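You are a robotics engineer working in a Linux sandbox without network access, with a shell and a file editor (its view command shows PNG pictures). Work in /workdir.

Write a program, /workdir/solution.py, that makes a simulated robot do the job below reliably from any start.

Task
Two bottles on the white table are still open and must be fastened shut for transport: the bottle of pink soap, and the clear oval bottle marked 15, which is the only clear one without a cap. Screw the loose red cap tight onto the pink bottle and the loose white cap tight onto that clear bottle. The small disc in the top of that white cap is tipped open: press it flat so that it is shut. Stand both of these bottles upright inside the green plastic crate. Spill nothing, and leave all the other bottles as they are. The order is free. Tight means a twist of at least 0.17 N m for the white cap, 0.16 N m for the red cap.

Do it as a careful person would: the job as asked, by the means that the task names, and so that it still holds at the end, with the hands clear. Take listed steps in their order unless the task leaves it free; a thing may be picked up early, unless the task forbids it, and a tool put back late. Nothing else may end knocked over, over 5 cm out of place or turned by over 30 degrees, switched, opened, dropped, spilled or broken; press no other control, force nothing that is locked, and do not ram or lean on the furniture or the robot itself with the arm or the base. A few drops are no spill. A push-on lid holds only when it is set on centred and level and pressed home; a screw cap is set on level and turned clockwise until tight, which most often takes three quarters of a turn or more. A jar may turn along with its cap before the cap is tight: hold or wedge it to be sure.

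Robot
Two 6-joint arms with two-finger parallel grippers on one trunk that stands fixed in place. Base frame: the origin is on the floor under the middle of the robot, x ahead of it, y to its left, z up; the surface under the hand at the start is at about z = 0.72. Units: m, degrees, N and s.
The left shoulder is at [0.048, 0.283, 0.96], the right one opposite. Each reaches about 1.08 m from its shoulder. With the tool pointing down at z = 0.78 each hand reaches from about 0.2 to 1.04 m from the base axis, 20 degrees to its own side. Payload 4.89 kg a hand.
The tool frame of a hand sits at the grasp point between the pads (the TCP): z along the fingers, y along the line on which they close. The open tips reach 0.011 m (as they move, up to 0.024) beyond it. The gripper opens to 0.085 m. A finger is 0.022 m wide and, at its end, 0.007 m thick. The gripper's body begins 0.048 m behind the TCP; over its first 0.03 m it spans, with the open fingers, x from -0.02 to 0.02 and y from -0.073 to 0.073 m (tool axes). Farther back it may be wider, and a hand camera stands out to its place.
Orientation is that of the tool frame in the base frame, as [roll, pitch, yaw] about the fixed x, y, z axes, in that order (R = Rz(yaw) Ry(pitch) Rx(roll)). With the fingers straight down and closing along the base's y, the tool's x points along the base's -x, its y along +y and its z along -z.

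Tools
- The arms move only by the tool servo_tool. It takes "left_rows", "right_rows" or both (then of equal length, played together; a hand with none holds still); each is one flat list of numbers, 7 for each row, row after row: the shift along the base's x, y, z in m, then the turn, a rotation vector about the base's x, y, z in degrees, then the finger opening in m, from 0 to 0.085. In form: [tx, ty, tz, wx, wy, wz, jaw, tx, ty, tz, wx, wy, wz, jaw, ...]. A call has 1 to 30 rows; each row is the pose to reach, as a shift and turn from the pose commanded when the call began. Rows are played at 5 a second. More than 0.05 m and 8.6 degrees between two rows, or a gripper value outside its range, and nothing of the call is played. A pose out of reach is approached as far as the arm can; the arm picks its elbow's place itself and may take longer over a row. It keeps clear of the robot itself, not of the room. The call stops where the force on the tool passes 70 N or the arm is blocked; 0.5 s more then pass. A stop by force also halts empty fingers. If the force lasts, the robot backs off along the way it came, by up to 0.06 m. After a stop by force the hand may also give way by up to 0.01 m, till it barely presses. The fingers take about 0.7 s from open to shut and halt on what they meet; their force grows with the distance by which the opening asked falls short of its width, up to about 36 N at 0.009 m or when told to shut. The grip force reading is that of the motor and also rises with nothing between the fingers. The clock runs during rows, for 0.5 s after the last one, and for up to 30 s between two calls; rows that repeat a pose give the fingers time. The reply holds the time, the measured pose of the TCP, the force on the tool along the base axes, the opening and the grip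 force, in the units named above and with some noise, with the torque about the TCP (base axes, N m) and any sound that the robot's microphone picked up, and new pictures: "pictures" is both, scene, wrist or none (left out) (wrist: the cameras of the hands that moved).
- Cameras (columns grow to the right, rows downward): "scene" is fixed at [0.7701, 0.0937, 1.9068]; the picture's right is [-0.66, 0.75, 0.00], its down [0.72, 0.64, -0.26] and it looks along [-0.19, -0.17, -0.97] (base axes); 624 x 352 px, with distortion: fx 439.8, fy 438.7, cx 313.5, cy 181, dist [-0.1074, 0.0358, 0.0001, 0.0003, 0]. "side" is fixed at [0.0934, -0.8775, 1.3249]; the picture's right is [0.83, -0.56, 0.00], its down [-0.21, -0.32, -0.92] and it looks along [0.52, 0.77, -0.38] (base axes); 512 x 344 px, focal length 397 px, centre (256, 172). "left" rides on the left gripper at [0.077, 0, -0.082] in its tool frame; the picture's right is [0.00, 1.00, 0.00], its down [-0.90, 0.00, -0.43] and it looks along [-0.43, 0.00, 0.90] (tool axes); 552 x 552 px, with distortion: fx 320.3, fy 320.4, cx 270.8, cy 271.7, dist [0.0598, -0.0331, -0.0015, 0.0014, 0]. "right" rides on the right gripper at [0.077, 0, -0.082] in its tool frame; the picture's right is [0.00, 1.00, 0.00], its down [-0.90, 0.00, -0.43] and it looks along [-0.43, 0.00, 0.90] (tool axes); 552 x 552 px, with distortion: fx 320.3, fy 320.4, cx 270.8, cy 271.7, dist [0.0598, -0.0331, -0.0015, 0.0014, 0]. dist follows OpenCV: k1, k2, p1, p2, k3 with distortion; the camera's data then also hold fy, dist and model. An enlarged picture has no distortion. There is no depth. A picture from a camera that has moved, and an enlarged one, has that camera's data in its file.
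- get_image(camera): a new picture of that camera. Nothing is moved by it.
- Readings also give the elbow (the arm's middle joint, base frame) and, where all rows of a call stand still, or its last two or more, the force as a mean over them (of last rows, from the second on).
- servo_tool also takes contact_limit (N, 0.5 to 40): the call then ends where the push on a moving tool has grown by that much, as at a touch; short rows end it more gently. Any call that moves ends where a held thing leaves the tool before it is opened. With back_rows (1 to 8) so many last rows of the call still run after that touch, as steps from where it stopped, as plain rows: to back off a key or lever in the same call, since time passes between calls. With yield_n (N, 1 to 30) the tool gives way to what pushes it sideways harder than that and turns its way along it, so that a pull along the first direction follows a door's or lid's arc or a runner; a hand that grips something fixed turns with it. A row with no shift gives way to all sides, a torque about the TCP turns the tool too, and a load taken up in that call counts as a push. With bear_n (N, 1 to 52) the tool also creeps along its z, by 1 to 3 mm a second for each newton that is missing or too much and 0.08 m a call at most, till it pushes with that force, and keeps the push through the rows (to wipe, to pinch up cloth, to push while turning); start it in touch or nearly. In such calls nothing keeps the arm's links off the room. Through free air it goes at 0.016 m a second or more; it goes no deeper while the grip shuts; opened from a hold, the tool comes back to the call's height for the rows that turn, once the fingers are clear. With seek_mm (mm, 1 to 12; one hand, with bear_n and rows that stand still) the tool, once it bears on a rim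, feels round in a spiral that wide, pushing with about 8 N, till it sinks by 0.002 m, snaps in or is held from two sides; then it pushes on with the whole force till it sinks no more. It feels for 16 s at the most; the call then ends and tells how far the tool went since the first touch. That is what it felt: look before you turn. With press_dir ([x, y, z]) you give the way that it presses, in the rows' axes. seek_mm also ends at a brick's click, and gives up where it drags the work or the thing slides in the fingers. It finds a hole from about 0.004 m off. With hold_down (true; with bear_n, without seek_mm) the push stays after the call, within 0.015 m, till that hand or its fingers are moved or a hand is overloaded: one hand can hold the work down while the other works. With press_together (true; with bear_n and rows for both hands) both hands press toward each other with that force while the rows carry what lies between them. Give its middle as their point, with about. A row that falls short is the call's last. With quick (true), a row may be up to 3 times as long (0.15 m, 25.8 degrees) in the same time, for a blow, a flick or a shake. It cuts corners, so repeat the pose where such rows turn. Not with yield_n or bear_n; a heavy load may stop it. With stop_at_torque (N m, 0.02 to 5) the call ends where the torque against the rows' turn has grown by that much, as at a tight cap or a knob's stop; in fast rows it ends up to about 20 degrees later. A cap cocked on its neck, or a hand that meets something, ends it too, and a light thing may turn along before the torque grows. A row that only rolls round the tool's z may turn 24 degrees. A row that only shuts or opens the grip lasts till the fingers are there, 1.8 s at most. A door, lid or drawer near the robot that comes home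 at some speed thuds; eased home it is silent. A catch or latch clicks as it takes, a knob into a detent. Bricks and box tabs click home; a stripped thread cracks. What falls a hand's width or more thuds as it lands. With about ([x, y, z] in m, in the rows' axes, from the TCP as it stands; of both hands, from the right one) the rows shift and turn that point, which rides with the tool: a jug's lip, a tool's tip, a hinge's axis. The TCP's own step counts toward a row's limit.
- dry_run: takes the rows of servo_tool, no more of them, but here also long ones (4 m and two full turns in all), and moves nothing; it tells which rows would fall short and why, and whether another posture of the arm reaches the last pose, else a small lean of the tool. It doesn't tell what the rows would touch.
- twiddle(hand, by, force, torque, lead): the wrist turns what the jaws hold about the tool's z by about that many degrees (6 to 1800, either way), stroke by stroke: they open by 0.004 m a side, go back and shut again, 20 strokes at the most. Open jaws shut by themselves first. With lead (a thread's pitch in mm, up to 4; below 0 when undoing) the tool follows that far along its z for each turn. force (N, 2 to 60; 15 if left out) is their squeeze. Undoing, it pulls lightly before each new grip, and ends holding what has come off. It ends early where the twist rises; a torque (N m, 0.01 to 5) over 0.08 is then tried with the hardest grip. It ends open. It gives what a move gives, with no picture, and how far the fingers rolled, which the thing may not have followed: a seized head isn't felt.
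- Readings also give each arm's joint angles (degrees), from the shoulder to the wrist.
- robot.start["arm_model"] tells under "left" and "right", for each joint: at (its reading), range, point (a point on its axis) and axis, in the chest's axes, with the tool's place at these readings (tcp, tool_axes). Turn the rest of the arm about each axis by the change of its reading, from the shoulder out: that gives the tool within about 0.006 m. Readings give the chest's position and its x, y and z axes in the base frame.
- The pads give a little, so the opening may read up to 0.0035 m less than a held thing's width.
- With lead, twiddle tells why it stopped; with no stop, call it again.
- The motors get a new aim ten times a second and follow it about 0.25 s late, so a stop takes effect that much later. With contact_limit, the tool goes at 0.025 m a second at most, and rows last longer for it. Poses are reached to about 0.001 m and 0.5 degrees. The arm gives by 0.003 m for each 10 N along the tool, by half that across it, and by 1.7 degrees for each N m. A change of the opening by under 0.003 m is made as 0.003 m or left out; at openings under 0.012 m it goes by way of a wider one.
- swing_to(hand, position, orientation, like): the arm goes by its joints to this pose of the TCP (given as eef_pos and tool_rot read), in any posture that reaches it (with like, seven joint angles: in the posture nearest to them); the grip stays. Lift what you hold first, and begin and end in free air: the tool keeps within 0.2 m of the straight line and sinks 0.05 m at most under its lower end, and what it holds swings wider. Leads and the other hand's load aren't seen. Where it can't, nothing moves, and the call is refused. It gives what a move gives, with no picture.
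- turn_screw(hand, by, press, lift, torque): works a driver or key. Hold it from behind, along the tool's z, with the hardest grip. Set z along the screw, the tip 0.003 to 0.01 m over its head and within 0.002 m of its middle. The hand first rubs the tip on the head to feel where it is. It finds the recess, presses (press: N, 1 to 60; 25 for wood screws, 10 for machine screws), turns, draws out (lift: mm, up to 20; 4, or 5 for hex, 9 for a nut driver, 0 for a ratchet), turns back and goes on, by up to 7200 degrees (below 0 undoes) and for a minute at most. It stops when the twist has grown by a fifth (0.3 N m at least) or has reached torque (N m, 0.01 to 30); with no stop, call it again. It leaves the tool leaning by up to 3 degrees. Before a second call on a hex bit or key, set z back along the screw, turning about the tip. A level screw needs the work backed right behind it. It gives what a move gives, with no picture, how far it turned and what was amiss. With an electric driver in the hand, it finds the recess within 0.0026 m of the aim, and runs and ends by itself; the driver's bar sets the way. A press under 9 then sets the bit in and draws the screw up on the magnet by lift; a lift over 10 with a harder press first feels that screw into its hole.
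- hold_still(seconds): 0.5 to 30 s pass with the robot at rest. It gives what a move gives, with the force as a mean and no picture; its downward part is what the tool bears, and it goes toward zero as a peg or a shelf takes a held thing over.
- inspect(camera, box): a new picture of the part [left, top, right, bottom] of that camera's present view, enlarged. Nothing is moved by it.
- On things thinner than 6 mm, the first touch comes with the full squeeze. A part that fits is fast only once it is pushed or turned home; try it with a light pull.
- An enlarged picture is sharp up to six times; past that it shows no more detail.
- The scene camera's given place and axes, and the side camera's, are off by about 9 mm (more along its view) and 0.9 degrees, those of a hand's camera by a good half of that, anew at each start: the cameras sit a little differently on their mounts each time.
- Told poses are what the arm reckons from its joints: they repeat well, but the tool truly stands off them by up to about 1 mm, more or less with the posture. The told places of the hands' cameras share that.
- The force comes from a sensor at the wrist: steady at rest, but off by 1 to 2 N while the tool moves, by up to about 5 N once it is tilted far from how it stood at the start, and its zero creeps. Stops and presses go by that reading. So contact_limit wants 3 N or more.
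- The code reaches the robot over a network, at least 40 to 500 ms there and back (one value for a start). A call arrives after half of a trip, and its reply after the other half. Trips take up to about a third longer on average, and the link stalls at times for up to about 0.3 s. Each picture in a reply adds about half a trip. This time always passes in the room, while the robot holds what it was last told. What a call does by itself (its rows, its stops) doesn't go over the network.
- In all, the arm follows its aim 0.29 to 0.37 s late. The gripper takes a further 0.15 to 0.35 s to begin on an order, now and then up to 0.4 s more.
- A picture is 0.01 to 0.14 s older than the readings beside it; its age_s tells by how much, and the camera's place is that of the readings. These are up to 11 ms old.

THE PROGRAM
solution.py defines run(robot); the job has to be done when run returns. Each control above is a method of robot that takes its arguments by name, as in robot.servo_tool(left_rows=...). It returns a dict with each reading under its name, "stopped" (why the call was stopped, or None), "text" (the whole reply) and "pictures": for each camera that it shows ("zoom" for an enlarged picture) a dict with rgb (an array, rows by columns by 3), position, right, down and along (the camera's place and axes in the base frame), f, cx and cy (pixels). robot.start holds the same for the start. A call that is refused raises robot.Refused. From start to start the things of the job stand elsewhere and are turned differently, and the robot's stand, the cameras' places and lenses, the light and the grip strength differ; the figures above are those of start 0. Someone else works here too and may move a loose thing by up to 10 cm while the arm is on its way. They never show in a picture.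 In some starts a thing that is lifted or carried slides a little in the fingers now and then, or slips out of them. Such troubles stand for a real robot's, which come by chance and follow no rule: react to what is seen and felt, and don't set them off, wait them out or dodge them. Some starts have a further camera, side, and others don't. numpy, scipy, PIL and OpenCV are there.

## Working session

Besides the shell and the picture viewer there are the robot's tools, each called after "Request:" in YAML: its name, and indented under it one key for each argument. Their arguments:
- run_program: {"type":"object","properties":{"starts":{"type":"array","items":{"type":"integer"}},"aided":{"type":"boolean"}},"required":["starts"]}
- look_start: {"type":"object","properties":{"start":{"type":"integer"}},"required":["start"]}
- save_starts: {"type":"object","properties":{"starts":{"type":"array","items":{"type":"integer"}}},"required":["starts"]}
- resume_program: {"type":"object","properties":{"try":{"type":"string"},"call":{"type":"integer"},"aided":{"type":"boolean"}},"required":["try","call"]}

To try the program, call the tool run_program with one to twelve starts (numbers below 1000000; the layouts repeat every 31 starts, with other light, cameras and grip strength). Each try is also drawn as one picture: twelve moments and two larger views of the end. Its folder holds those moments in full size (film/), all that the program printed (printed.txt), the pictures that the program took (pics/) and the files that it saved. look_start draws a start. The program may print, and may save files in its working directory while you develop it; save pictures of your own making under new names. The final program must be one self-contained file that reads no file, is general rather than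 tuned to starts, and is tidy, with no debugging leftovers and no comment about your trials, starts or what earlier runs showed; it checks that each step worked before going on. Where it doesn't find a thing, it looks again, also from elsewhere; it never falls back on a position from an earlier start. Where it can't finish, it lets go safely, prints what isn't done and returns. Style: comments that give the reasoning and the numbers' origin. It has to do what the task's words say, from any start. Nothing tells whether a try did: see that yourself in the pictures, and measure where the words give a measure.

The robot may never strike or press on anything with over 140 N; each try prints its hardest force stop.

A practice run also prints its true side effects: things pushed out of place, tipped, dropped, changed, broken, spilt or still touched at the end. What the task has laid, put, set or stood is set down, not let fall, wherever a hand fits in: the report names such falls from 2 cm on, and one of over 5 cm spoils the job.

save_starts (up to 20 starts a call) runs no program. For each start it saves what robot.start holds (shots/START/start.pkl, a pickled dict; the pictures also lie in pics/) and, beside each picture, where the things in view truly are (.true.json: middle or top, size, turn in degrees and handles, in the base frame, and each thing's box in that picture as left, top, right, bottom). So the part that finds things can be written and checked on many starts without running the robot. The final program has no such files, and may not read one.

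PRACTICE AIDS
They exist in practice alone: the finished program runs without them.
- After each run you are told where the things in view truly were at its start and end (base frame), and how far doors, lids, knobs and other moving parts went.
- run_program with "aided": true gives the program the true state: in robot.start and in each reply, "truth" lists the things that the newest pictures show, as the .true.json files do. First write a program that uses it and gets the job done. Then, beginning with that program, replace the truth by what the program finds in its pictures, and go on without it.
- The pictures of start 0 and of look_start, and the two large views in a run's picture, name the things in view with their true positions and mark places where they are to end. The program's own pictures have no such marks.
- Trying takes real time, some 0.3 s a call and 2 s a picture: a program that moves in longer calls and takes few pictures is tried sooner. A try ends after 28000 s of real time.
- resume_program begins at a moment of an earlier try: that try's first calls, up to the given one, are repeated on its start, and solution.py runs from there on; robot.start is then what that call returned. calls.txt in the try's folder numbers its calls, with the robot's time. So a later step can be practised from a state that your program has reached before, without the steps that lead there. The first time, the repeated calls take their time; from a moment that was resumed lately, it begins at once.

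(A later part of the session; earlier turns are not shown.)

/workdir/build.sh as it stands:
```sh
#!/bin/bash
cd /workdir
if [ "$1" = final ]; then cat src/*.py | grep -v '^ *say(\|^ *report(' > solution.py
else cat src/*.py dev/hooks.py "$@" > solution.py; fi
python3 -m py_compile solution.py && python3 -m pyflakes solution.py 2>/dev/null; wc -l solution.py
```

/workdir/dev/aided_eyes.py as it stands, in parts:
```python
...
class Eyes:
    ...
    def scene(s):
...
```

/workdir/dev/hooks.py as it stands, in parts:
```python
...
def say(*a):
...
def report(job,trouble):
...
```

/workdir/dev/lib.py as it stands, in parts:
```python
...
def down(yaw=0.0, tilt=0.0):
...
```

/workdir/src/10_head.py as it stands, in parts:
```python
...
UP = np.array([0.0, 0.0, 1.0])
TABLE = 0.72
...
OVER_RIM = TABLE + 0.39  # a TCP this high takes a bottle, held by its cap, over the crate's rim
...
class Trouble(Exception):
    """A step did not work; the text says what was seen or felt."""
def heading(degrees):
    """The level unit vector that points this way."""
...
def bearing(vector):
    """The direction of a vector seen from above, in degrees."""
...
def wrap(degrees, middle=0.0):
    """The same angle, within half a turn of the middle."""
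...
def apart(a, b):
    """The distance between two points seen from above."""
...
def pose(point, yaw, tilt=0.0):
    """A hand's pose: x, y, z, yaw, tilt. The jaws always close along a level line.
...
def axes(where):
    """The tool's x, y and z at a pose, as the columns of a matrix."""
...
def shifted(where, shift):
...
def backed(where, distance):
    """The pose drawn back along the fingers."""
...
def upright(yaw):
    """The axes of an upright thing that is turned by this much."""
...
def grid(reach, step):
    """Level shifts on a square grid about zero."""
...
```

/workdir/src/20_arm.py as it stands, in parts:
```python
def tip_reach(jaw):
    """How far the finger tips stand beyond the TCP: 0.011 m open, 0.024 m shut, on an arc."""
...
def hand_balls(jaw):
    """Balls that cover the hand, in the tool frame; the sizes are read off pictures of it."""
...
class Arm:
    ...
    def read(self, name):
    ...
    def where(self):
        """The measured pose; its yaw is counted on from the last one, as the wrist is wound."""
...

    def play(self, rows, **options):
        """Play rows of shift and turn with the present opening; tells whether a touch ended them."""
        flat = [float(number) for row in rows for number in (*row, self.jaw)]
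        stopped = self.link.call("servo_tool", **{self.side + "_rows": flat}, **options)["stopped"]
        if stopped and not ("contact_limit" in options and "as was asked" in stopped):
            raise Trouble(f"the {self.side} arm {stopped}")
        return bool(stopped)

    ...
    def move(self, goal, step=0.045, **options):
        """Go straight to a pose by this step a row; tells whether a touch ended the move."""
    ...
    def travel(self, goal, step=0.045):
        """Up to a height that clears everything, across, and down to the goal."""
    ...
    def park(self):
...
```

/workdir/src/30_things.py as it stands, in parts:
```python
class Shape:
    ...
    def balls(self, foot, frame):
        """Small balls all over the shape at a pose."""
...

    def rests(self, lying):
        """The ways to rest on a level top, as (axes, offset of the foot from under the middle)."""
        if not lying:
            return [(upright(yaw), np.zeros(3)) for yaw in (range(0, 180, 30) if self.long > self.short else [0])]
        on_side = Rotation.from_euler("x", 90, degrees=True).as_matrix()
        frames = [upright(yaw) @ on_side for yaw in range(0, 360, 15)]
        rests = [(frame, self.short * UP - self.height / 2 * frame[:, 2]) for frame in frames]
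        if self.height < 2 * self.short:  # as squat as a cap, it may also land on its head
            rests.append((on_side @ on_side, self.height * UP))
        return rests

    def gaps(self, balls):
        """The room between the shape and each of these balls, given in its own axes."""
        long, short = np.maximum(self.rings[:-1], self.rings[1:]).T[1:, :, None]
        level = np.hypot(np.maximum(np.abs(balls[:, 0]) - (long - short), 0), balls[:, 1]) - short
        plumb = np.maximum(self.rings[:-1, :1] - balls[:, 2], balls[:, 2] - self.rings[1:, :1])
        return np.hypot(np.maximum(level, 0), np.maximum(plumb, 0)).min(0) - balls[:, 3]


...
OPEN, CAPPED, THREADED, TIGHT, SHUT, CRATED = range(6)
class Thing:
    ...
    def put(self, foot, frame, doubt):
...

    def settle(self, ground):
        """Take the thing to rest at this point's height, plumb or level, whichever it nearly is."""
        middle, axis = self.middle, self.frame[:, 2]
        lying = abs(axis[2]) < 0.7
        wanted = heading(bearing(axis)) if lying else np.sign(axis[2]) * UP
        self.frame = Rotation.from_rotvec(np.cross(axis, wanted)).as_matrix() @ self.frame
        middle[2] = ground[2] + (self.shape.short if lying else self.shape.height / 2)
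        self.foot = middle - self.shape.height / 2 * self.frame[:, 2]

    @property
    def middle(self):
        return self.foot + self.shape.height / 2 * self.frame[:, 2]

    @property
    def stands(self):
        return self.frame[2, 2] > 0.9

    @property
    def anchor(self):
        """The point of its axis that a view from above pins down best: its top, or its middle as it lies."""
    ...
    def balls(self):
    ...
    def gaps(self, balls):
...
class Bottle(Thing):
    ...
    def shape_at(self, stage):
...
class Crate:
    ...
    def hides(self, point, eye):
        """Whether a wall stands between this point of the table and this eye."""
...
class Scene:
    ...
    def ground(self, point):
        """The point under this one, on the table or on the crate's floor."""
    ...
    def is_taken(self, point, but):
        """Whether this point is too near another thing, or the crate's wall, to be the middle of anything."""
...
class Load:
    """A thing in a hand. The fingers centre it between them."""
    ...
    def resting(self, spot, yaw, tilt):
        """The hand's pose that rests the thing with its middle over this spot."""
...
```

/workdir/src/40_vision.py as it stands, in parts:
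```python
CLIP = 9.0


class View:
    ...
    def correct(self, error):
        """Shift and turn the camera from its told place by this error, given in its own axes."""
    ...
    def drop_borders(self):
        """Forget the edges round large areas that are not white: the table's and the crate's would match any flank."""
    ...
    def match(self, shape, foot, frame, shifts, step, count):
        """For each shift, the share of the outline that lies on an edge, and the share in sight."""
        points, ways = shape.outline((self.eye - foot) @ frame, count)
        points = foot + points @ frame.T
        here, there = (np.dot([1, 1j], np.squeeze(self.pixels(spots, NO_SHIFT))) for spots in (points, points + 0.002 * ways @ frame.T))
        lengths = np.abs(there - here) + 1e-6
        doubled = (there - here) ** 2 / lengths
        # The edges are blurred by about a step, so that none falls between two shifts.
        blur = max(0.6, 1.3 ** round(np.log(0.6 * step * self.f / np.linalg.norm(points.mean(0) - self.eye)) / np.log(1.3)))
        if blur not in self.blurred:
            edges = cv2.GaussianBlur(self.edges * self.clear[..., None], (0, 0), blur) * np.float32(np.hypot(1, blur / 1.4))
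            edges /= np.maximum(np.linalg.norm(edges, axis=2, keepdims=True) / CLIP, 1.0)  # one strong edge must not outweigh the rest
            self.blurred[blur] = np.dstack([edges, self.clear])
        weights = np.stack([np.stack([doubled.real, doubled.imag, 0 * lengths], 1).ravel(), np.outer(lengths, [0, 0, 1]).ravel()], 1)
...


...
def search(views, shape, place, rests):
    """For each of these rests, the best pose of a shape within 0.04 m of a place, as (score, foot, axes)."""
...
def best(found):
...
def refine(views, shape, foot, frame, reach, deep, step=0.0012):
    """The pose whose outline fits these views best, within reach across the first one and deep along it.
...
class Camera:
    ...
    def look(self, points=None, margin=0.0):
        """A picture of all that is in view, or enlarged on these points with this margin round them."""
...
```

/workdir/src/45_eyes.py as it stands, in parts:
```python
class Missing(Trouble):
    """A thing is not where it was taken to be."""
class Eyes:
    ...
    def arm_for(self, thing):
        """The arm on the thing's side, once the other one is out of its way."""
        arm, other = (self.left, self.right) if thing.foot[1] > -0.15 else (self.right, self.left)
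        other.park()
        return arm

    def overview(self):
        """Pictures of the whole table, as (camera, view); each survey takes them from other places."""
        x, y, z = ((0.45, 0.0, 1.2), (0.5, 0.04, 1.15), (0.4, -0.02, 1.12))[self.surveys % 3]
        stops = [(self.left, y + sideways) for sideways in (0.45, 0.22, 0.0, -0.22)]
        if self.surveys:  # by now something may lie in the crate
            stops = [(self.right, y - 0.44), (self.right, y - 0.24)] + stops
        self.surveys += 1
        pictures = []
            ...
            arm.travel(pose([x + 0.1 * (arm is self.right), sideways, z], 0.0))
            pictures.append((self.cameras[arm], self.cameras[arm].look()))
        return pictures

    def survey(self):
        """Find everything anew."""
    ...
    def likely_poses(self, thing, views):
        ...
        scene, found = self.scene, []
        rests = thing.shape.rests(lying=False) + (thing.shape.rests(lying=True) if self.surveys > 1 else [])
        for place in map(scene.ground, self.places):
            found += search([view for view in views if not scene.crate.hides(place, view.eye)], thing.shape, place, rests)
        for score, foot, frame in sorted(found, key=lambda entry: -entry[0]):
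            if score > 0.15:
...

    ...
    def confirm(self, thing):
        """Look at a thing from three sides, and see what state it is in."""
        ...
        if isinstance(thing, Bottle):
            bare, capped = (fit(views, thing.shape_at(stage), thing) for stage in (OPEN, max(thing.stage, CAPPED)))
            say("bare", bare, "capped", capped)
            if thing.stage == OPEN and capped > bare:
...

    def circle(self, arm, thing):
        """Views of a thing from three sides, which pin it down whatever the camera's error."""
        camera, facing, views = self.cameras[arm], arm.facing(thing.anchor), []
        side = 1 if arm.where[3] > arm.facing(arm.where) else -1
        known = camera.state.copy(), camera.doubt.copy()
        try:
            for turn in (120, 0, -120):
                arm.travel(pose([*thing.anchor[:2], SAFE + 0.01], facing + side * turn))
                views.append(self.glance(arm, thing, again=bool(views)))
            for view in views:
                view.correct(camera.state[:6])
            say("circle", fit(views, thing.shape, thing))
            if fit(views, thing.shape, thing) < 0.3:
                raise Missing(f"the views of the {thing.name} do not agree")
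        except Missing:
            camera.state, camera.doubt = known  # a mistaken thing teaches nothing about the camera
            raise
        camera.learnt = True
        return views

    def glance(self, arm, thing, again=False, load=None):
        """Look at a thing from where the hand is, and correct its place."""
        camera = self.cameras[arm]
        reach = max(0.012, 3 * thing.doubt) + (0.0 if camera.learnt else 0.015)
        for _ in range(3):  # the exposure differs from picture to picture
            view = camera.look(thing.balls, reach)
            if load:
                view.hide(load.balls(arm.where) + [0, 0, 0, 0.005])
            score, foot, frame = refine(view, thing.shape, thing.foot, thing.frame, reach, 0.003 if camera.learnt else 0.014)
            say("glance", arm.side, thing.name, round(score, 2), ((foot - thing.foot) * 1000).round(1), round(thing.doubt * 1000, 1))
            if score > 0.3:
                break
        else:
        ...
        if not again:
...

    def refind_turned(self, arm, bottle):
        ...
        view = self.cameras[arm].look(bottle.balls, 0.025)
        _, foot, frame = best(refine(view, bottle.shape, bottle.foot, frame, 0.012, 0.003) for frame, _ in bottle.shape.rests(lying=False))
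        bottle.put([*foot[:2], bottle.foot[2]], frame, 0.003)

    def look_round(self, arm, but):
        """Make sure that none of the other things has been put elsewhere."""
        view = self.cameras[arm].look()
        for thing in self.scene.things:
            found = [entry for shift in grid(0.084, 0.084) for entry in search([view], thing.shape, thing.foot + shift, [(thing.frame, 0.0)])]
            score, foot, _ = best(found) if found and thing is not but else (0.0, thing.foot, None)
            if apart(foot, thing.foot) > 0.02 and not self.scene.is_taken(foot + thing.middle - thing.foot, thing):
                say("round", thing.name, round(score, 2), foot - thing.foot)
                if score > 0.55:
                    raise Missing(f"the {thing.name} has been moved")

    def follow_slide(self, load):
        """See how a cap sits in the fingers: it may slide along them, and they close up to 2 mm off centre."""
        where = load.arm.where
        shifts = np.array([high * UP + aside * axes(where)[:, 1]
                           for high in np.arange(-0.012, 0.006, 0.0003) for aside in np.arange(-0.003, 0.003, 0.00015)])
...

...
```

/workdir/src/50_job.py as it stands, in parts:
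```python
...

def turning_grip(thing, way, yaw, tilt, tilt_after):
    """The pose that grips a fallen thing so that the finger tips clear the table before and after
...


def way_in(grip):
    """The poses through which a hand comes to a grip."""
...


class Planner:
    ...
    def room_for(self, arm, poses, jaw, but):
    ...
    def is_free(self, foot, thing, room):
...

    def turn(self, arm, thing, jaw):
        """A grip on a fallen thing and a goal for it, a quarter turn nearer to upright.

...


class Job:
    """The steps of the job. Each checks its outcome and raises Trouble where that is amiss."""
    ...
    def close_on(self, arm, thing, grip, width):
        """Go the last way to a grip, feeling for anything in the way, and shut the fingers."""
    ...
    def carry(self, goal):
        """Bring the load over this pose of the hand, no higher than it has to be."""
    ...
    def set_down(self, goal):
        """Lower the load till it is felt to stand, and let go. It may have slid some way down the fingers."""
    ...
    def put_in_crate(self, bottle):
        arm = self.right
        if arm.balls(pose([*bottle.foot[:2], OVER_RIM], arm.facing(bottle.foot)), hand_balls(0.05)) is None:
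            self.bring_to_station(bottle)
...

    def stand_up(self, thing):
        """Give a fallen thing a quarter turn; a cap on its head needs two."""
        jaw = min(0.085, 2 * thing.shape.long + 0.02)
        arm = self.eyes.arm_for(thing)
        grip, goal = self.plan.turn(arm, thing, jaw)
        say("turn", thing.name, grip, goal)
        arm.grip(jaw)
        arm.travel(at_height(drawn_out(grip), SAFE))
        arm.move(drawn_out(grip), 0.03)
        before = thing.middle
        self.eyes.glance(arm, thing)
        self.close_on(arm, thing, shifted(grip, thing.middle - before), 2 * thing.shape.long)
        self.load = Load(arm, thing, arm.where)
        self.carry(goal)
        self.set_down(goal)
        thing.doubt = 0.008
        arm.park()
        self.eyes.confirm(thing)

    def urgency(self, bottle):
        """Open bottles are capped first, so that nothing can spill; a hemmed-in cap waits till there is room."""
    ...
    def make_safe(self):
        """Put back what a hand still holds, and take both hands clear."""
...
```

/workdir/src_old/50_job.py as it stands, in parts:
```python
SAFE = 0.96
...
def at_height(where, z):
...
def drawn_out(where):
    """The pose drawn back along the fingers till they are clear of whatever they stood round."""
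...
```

```bash
cd /workdir; python3 - <<'E'
def sub(path, old, new):
    s=open(path).read(); assert s.count(old)==1,(path,old,s.count(old)); open(path,'w').write(s.replace(old,new))
def between(path, start, end, new):
    s=open(path).read(); a=s.index(start); b=s.index(end,a) if end else len(s); open(path,'w').write(s[:a]+new+s[b:])
p='src/40_vision.py'
sub(p,'CLIP = 9.0\n','')
sub(p,'''            edges /= np.maximum(np.linalg.norm(edges, axis=2, keepdims=True) / CLIP, 1.0)  # one strong edge must not outweigh the rest
''','')
p='src/30_things.py'
between(p,'    def rests(self','    def gaps(self, balls):','''    def rests(self, fallen):
        """The ways to rest on a level top, as (axes, offset of the foot from under the middle).

        A fallen cap lies flat; a fallen bottle may also lean, on the edge of its foot or against something.
        """
        frames = [upright(yaw) for yaw in (range(0, 180, 30) if self.long > self.short else [0])]
        for lean in () if not fallen else (90,) if self.height < 3 * self.long else (22, 45, 68, 90):
            yaws = np.linspace(0, 360, int(24 * np.sin(np.radians(lean))), endpoint=False)
            frames += [upright(yaw) @ Rotation.from_euler("x", lean, degrees=True).as_matrix() for yaw in yaws]
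        return [(frame, self.offset(frame)) for frame in frames]

    def offset(self, frame):
        """Where the foot is, from the point under the middle, as the shape rests with these axes."""
        return np.array([*-self.height / 2 * frame[:2, 2], -np.min(self.skin @ frame[2])])

''')
between(p,'    def settle(self','    @property\n    def middle','''    def settle(self, ground):
        """Take the thing to rest over this point; plumb, if it is so within 8 degrees."""
        axis = self.frame[:, 2]
        if abs(axis[2]) > 0.99:
            self.frame = Rotation.from_rotvec(np.cross(axis, np.sign(axis[2]) * UP)).as_matrix() @ self.frame
        self.foot = ground + self.shape.offset(self.frame)

''')
sub(p,'''        return self.frame[2, 2] > 0.9
''','''        return self.frame[2, 2] > 0.99
''')
p='src/45_eyes.py'
sub(p,'''        """The arm on the thing's side, once the other one is out of its way."""
        arm, other = (self.left, self.right) if thing.foot[1] > -0.15 else (self.right, self.left)
        other.park()
        return arm
''','''        """The arm on the thing's side, once the other one is out of its way."""
        on_the_right = thing.middle[1] < -0.1 and self.cameras[self.right].learnt
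        arm, other = (self.right, self.left) if on_the_right else (self.left, self.right)
        if not arm.reaches([*thing.anchor[:2], SAFE + 0.01]):
            raise Missing(f"the {thing.name} is out of reach")
        other.park()
        return arm
''')
sub(p,'''        if self.surveys:  # by now''','''        if self.cameras[self.right].learnt:  # by now''')
sub(p,'''            pictures.append((self.cameras[arm], self.cameras[arm].look()))
''','''            pictures.append((self.cameras[arm], self.cameras[arm].look()))
            pictures[-1][1].drop_borders()
''')
sub(p,'''        rests = thing.shape.rests(lying=False) + (thing.shape.rests(lying=True) if self.surveys > 1 else [])
        for place in map(scene.ground, self.places):
            found += search([view for view in views if not scene.crate.hides(place, view.eye)], thing.shape, place, rests)
''','''        rests = thing.shape.rests(fallen=self.surveys > 1)
        for place in map(scene.ground, self.places):
            found += search([view for view in views if not scene.crate.hides(place, view.eye)], thing.shape, place, rests)
''')
between(p,'            bare, capped = (','            say("bare"','''            bare, capped = (refine(views, thing.shape_at(stage), thing.foot, thing.frame, 0.002, 0.002)[0]
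                            for stage in (OPEN, max(thing.stage, CAPPED)))
''')
between(p,'    def circle(self','    def glance(','''    def circle(self, arm, thing):
        """Views of a thing from three sides, which pin it down whatever the camera's error."""
        camera, facing, views = self.cameras[arm], arm.facing(thing.anchor), []
        side = 1 if arm.where[3] > arm.facing(arm.where) else -1
        known, plumb = (camera.state.copy(), camera.doubt.copy()), abs(thing.frame[2, 2]) > 0.99
        try:
            for turn in (120, 0, -120):
                arm.travel(pose([*thing.anchor[:2], SAFE + 0.01], facing + side * turn))
                views.append(self.glance(arm, thing, again=bool(views)) if plumb else camera.look(thing.balls, 0.03))
            for view in views:
                view.correct(camera.state[:6])
            if not plumb:  # the overview gives a fallen thing's slope and way only to some 15 degrees
                thing.put(*refine(views, thing.shape, thing.foot, thing.frame, 0.02, 0.012, 0.003)[1:], 0.001)
            score, foot, frame = refine(views, thing.shape, thing.foot, thing.frame, 0.002, 0.002)
            say("circle", score, (foot - thing.foot) * 1000, frame[:, 2])
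            if score < 0.28:
                raise Missing(f"the views of the {thing.name} do not agree")
        except Missing:
            camera.state, camera.doubt = known  # a mistaken thing teaches nothing about the camera
            raise
        if thing.stands:
            thing.settle(self.scene.ground(thing.middle))
        camera.learnt |= plumb
        return views

''')
sub(p,'refine(view, thing.shape, thing.foot, thing.frame, reach,','refine([view], thing.shape, thing.foot, thing.frame, reach,')
sub(p,'''            if score > 0.3:
                break''','''            if score > 0.27:
                break''')
sub(p,'refine(view, bottle.shape, bottle.foot, frame, 0.012, 0.003) for frame, _ in bottle.shape.rests(lying=False))','refine([view], bottle.shape, bottle.foot, frame, 0.012, 0.003) for frame, _ in bottle.shape.rests(fallen=False))')
between(p,'    def look_round(','    def follow_slide','''    def look_round(self, arm, but):
        """Where one of the other things seems to have been put nearer, go and see that it is still in its place."""
        view, here = self.cameras[arm].look(), arm.where
        view.drop_borders()
        for thing in self.scene.things:
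            found = [entry for shift in grid(0.084, 0.084) for entry in search([view], thing.shape, thing.foot + shift, [(thing.frame, 0.0)])]
            score, foot, _ = best(found) if found and thing is not but else (0.0, thing.foot, None)
            moved = apart(foot, thing.foot) > 0.02 and not self.scene.is_taken(foot + thing.middle - thing.foot, thing)
            if moved and score > 0.35 and arm.reaches([*thing.anchor[:2], SAFE]):
                say("round", thing.name, round(score, 2), foot - thing.foot)
                arm.travel(pose([*thing.anchor[:2], SAFE], arm.facing(thing.anchor)))
                self.glance(arm, thing)
                arm.travel(here)

''')
sub('src/20_arm.py','''    def play(self, rows''','''    def reaches(self, point):
        """Whether the hand gets to this point with its fingers down."""
        return self.balls(pose(point, self.facing(point)), np.zeros((1, 4))) is not None

    def play(self, rows''')
p='src/50_job.py'
sub(p,'''arm.balls(pose([*bottle.foot[:2], OVER_RIM], arm.facing(bottle.foot)), hand_balls(0.05)) is None:''','''not arm.reaches([*bottle.foot[:2], OVER_RIM]):''')
between(p,'def turning_grip(','def way_in','''def turning_grips(arm, thing):
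    """Grips on a fallen thing, as (pose, tilt after the turn, width): first those from which the
    hand can tilt it upright, then those from which it can at least be laid flat."""
    shape, axis, facing = thing.shape, thing.frame[:, 2], arm.facing(thing.middle)
    lean = np.degrees(np.arccos(np.clip(axis[2], -1, 1)))
    ways = [bearing(axis)] if lean < 170 else facing + np.arange(0, 360, 20)
    holds = [(thing.middle, shape.long)]
    if lean < 50 and isinstance(thing, Bottle):  # held by its cap, a bottle that lies flatter would swing down
        holds.insert(0, (thing.middle + (shape.height - thing.head.height) / 2 * axis, thing.head.long))
    for turn, height_after in ((lean, shape.height / 2), (lean - 90, shape.short)):
        tilts = sorted((tilt for tilt in np.arange(-60, 61, 7.5) if abs(tilt + turn) < 61), key=lambda tilt: abs(tilt + turn / 2))
        for (point, radius), tilt, way, sense in product(holds, tilts, ways, (1, -1)):
            # The tips go a little past the middle, and stay 3 mm off the table before and after the turn.
            depth, leans = min(0.01, radius / 3), np.radians([tilt, tilt + turn])
            rise = 0.003 + depth * np.cos(leans) + 0.011 * np.abs(np.sin(leans)) - [-np.min(shape.skin @ thing.frame[2]) + shape.height / 2 * axis[2], height_after]
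            up_after = np.cos(np.radians(turn)) * UP + np.sin(np.radians(turn)) * heading(way)
            pads = pose(point + np.maximum(rise, 0) @ [UP, up_after], wrap(way + 90 - 90 * sense, facing), sense * tilt)
            yield backed(pads, tip_reach(2 * radius) - depth), sense * (tilt + turn), 2 * radius


''')
between(p,'    def turn(self, arm','class Job','''    def turn(self, arm, thing):
        """A grip on a fallen thing, a goal for it on open table, and the width that is gripped."""
        spots = sorted(np.array([0.54, 0.16, TABLE]) + grid(0.18, 0.03), key=lambda spot: apart(spot, thing.middle))
        spots = [spot for spot in spots if self.is_free(spot, thing, 0.08)] or [spot for spot in spots if self.is_free(spot, thing, 0.03)]
        for grip, tilt, width in turning_grips(arm, thing):
            jaw, load = min(0.085, width + 0.02), Load(arm, thing, grip)
            if self.room_for(arm, way_in(grip), jaw, None) > 0.002:
                for spot, turn in product(spots[:20], sorted(range(-330, 331, 30), key=abs)):
                    goal = load.resting(spot, grip[3] + turn, tilt)
                    if self.room_for(arm, [goal], jaw, thing) > 0.012 and self.room_for(arm, way_in(goal), jaw, thing) > 0.012:
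                        return grip, goal, width
        raise Trouble(f"there is no room to stand the {thing.name} up")


''')
between(p,'    def stand_up(','    def urgency','''    def stand_up(self, thing):
        """Tilt a fallen thing upright, or a step towards it: a cap on its head needs two quarter turns."""
        arm = self.eyes.arm_for(thing)
        grip, goal, width = self.plan.turn(arm, thing)
        say("turn", thing.name, thing.frame[:, 2], grip, goal)
        arm.grip(min(0.085, width + 0.02))
        arm.travel(at_height(drawn_out(grip), SAFE))
        arm.move(drawn_out(grip), 0.03)
        before = thing.middle
        self.eyes.glance(arm, thing)
        self.close_on(arm, thing, shifted(grip, thing.middle - before), width)
        self.load = Load(arm, thing, arm.where)
        self.carry(goal)
        self.set_down(goal)
        thing.doubt = 0.008
        arm.park()
        self.eyes.confirm(thing)

''')
E
cat > dev/flip.py <<'E'


def _flip(robot):
    job = Job(robot)
    job.make_safe(); job.eyes.survey()
    for b in job.scene.bottles:
        cap = b.cap
        try:
            cap.put(cap.foot + cap.shape.height * UP, np.diag([1., -1, -1]), 0.001)
            job.stand_up(cap); say("LYING", cap.frame[:, 2], TRUTH[cap.name])
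            job.stand_up(cap); say("HEAD", cap.frame[:, 2], TRUTH[cap.name])
        except Trouble as t:
            print(t); report(job, t); job.make_safe()
_run = _flip
E
./build.sh dev/flip.py
```

```text
1378 solution.py
```

Request:
run_program:
  starts: [124,119,114,118]
  aided: true

```text
start 124: the program ran to its end; ended at 207 s after 130 calls; force stops 0; side effects: none; picture: runs/019_start124/film.png
truly, at the start (base frame, m): pink soap bottle middle [0.676, 0.056, 0.792], turned 94.0 degrees; oil bottle middle [0.443, 0.268, 0.797], turned 116.0 degrees; first oil bottle press disc middle [0.5, 0.22, 0.745], turned to 22.0 degrees (shut 0.0, open 22.0); plastic crate middle [0.676, -0.277, 0.805], turned 20.0 degrees
truly, at the end (base frame, m): pink soap bottle middle [0.676, 0.056, 0.792], turned 94.0 degrees; oil bottle middle [0.443, 0.268, 0.797], turned 116.0 degrees; first oil bottle press disc middle [0.542, 0.2, 0.722], turned to 0.0 degrees (shut 0.0, open 22.0); plastic crate middle [0.676, -0.277, 0.805], turned 20.0 degrees; white cap middle [0.542, 0.2, 0.736], turned -179.0 degrees; red cap middle [0.511, 0.07, 0.73], turned -18.0 degrees; maroon rag middle [0.867, 0.23, 0.731], its own corners [[0.827, 0.368, 0.721], [0.751, 0.143, 0.727], [0.926, 0.132, 0.724], [0.961, 0.28, 0.725]], 63% lying open
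truly, parts that move: first oil bottle press disc turns from 0 (shut) to 22 (open) degrees: 22 at the start, -0 to 22 on the way, 0 at the end; second oil bottle press disc turns from 0 (shut) to 22 (open) degrees: 0 at the start, 0 to 0 on the way, 0 at the end; third oil bottle press disc turns from 0 (shut) to 22 (open) degrees: 0 at the start, 0 to 0 on the way, 0 at the end; far sanitiser bottle press disc turns from 0 (shut) to 22 (open) degrees: 0 at the start, 0 to 0 on the way, 0 at the end
t 206.8 cpu 8 pics 32

start 119: the program ran to its end; ended at 202 s after 129 calls; force stops 0; side effects: none; picture: runs/019_start119/film.png
truly, at the start (base frame, m): pink soap bottle middle [0.544, 0.011, 0.792], turned -166.0 degrees; oil bottle middle [0.584, 0.322, 0.797], turned 122.0 degrees; first oil bottle press disc middle [0.5, 0.22, 0.745], turned to 22.0 degrees (shut 0.0, open 22.0); plastic crate middle [0.725, -0.352, 0.805], turned 93.0 degrees
truly, at the end (base frame, m): pink soap bottle middle [0.544, 0.011, 0.792], turned -166.0 degrees; oil bottle middle [0.584, 0.322, 0.797], turned 122.0 degrees; first oil bottle press disc middle [0.499, 0.215, 0.733], turned to 22.0 degrees (shut 0.0, open 22.0); plastic crate middle [0.725, -0.352, 0.805], turned 93.0 degrees; white cap middle [0.512, 0.22, 0.733], turned -68.0 degrees; red cap middle [0.451, 0.1, 0.73], turned -15.0 degrees; maroon rag middle [0.867, 0.23, 0.731], its own corners [[0.827, 0.368, 0.721], [0.751, 0.143, 0.727], [0.926, 0.132, 0.724], [0.961, 0.28, 0.725]], 63% lying open
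truly, parts that move: first oil bottle press disc turns from 0 (shut) to 22 (open) degrees: 22 at the start, 22 to 22 on the way, 22 at the end; near sanitiser bottle press disc turns from 0 (shut) to 22 (open) degrees: 14 at the start, 14 to 14 on the way, 14 at the end; second oil bottle press disc turns from 0 (shut) to 22 (open) degrees: 0 at the start, 0 to 0 on the way, 0 at the end
t 201.5 cpu 8 pics 32

start 114: the program ran to its end; ended at 200 s after 128 calls; force stops 0; side effects: none; picture: runs/019_start114/film.png
truly, at the start (base frame, m): pink soap bottle middle [0.632, 0.039, 0.792], turned 123.0 degrees; oil bottle middle [0.43, 0.312, 0.797], turned 46.0 degrees; first oil bottle press disc middle [0.5, 0.22, 0.745], turned to 22.0 degrees (shut 0.0, open 22.0); plastic crate middle [0.61, -0.265, 0.805], turned 107.0 degrees; white cap middle [0.5, 0.22, 0.731], turned -90.0 degrees
truly, at the end (base frame, m): pink soap bottle middle [0.632, 0.039, 0.792], turned 123.0 degrees; oil bottle middle [0.43, 0.312, 0.797], turned 46.0 degrees; first oil bottle press disc middle [0.51, 0.219, 0.722], turned to 0.3 degrees (shut 0.0, open 22.0); plastic crate middle [0.61, -0.265, 0.805], turned 107.0 degrees; white cap middle [0.51, 0.219, 0.736], turned -78.0 degrees; red cap middle [0.51, 0.069, 0.73], turned -16.0 degrees; maroon rag middle [0.867, 0.23, 0.731], its own corners [[0.827, 0.368, 0.721], [0.751, 0.143, 0.727], [0.926, 0.132, 0.724], [0.961, 0.28, 0.725]], 63% lying open
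truly, parts that move: first oil bottle press disc turns from 0 (shut) to 22 (open) degrees: 22 at the start, 0.3 to 22 on the way, 0.3 at the end; third oil bottle press disc turns from 0 (shut) to 22 (open) degrees: 0 at the start, 0 to 0 on the way, 0 at the end; second oil bottle press disc turns from 0 (shut) to 22 (open) degrees: 0 at the start, 0 to 0 on the way, 0 at the end; far sanitiser bottle press disc turns from 0 (shut) to 22 (open) degrees: 0 at the start, 0 to 0 on the way, 0 at the end; near sanitiser bottle press disc turns from 0 (shut) to 22 (open) degrees: 14 at the start, 14 to 14 on the way, 14 at the end
t 199.9 cpu 8 pics 32

start 118: the program ran to its end; ended at 226 s after 139 calls; force stops 0; side effects: none; picture: runs/019_start118/film.png
truly, at the start (base frame, m): pink soap bottle middle [0.537, 0.214, 0.792], turned -111.0 degrees; oil bottle middle [0.662, 0.4, 0.797], turned -116.0 degrees; first oil bottle press disc middle [0.45, 0.27, 0.745], turned to 22.0 degrees (shut 0.0, open 22.0); plastic crate middle [0.635, -0.28, 0.805], turned -78.0 degrees
truly, at the end (base frame, m): pink soap bottle middle [0.537, 0.214, 0.792], turned -111.0 degrees; oil bottle middle [0.662, 0.4, 0.797], turned -116.0 degrees; first oil bottle press disc middle [0.42, 0.28, 0.722], turned to 0.5 degrees (shut 0.0, open 22.0); plastic crate middle [0.635, -0.28, 0.805], turned -78.0 degrees; white cap middle [0.42, 0.28, 0.736], turned -21.0 degrees; red cap middle [0.448, 0.107, 0.735], turned -80.0 degrees
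truly, parts that move: first oil bottle press disc turns from 0 (shut) to 22 (open) degrees: 22 at the start, 0.5 to 22 on the way, 0.5 at the end; second oil bottle press disc turns from 0 (shut) to 22 (open) degrees: 0 at the start, 0 to 0 on the way, 0 at the end; near sanitiser bottle press disc turns from 0 (shut) to 22 (open) degrees: 14 at the start, 14 to 14 on the way, 14 at the end; fourth oil bottle press disc turns from 0 (shut) to 22 (open) degrees: 0 at the start, 0 to 0 on the way, 0 at the end; third oil bottle press disc turns from 0 (shut) to 22 (open) degrees: 0 at the start, 0 to 0 on the way, 0 at the end; far sanitiser bottle press disc turns from 0 (shut) to 22 (open) degrees: 0 at the start, 0 to 0 on the way, 0 at the end
the left arm fell short of [   0.434    0.097    0.79  -169.647  -60.655]
   t 131.4 pic 21 ['stand_up', 'carry', 'move']
t 225.6 cpu 8 pics 29
```

```bash
cd /workdir; ls; ls runs | tail -30; wc -l src/*.py dev/*.py; cat build.sh
```

```text
__pycache__
build.sh
dev
pics
runs
shots
solution.py
src
src_old
start0
016_start100
016_start101
016_start102
016_start103
016_start104
016_start105
016_start106
016_start107
016_start108
016_start109
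016_start110
016_start23
017_start111
017_start112
018_start113
018_start114
018_start115
018_start116
018_start117
018_start118
018_start119
018_start120
018_start121
018_start122
018_start123
018_start124
019_start114
019_start118
019_start119
019_start124
    88 src/10_head.py
   194 src/20_arm.py
   242 src/30_things.py
   178 src/40_vision.py
   206 src/45_eyes.py
   412 src/50_job.py
    91 dev/aided_eyes.py
    26 dev/bench1.py
    41 dev/collect.py
     9 dev/data.py
    19 dev/e1.py
    26 dev/e2.py
    18 dev/e3.py
    14 dev/e4.py
    31 dev/e5.py
    29 dev/e6.py
    14 dev/e7.py
    14 dev/flip.py
    26 dev/h.py
    44 dev/hooks.py
    24 dev/kin.py
    52 dev/lib.py
    13 dev/mont.py
    12 dev/summ.py
    14 dev/t1.py
    13 dev/t10.py
    12 dev/t11.py
     9 dev/t12.py
    17 dev/t13.py
    10 dev/t14.py
     8 dev/t15.py
    20 dev/t16.py
    24 dev/t17.py
    24 dev/t2.py
    32 dev/t3.py
    16 dev/t4.py
    11 dev/t5.py
    15 dev/t6.py
    37 dev/t7.py
    14 dev/t8.py
    12 dev/t9.py
    13 dev/trace.py
    14 dev/v1.py
    77 dev/vis.py
    10 dev/x1.py
  2225 total
#!/bin/bash
cd /workdir
if [ "$1" = final ]; then cat src/*.py | grep -v '^ *say(\|^ *report(' > solution.py
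else cat src/*.py dev/hooks.py "$@" > solution.py; fi
python3 -m py_compile solution.py && python3 -m pyflakes solution.py 2>/dev/null; wc -l solution.py
```

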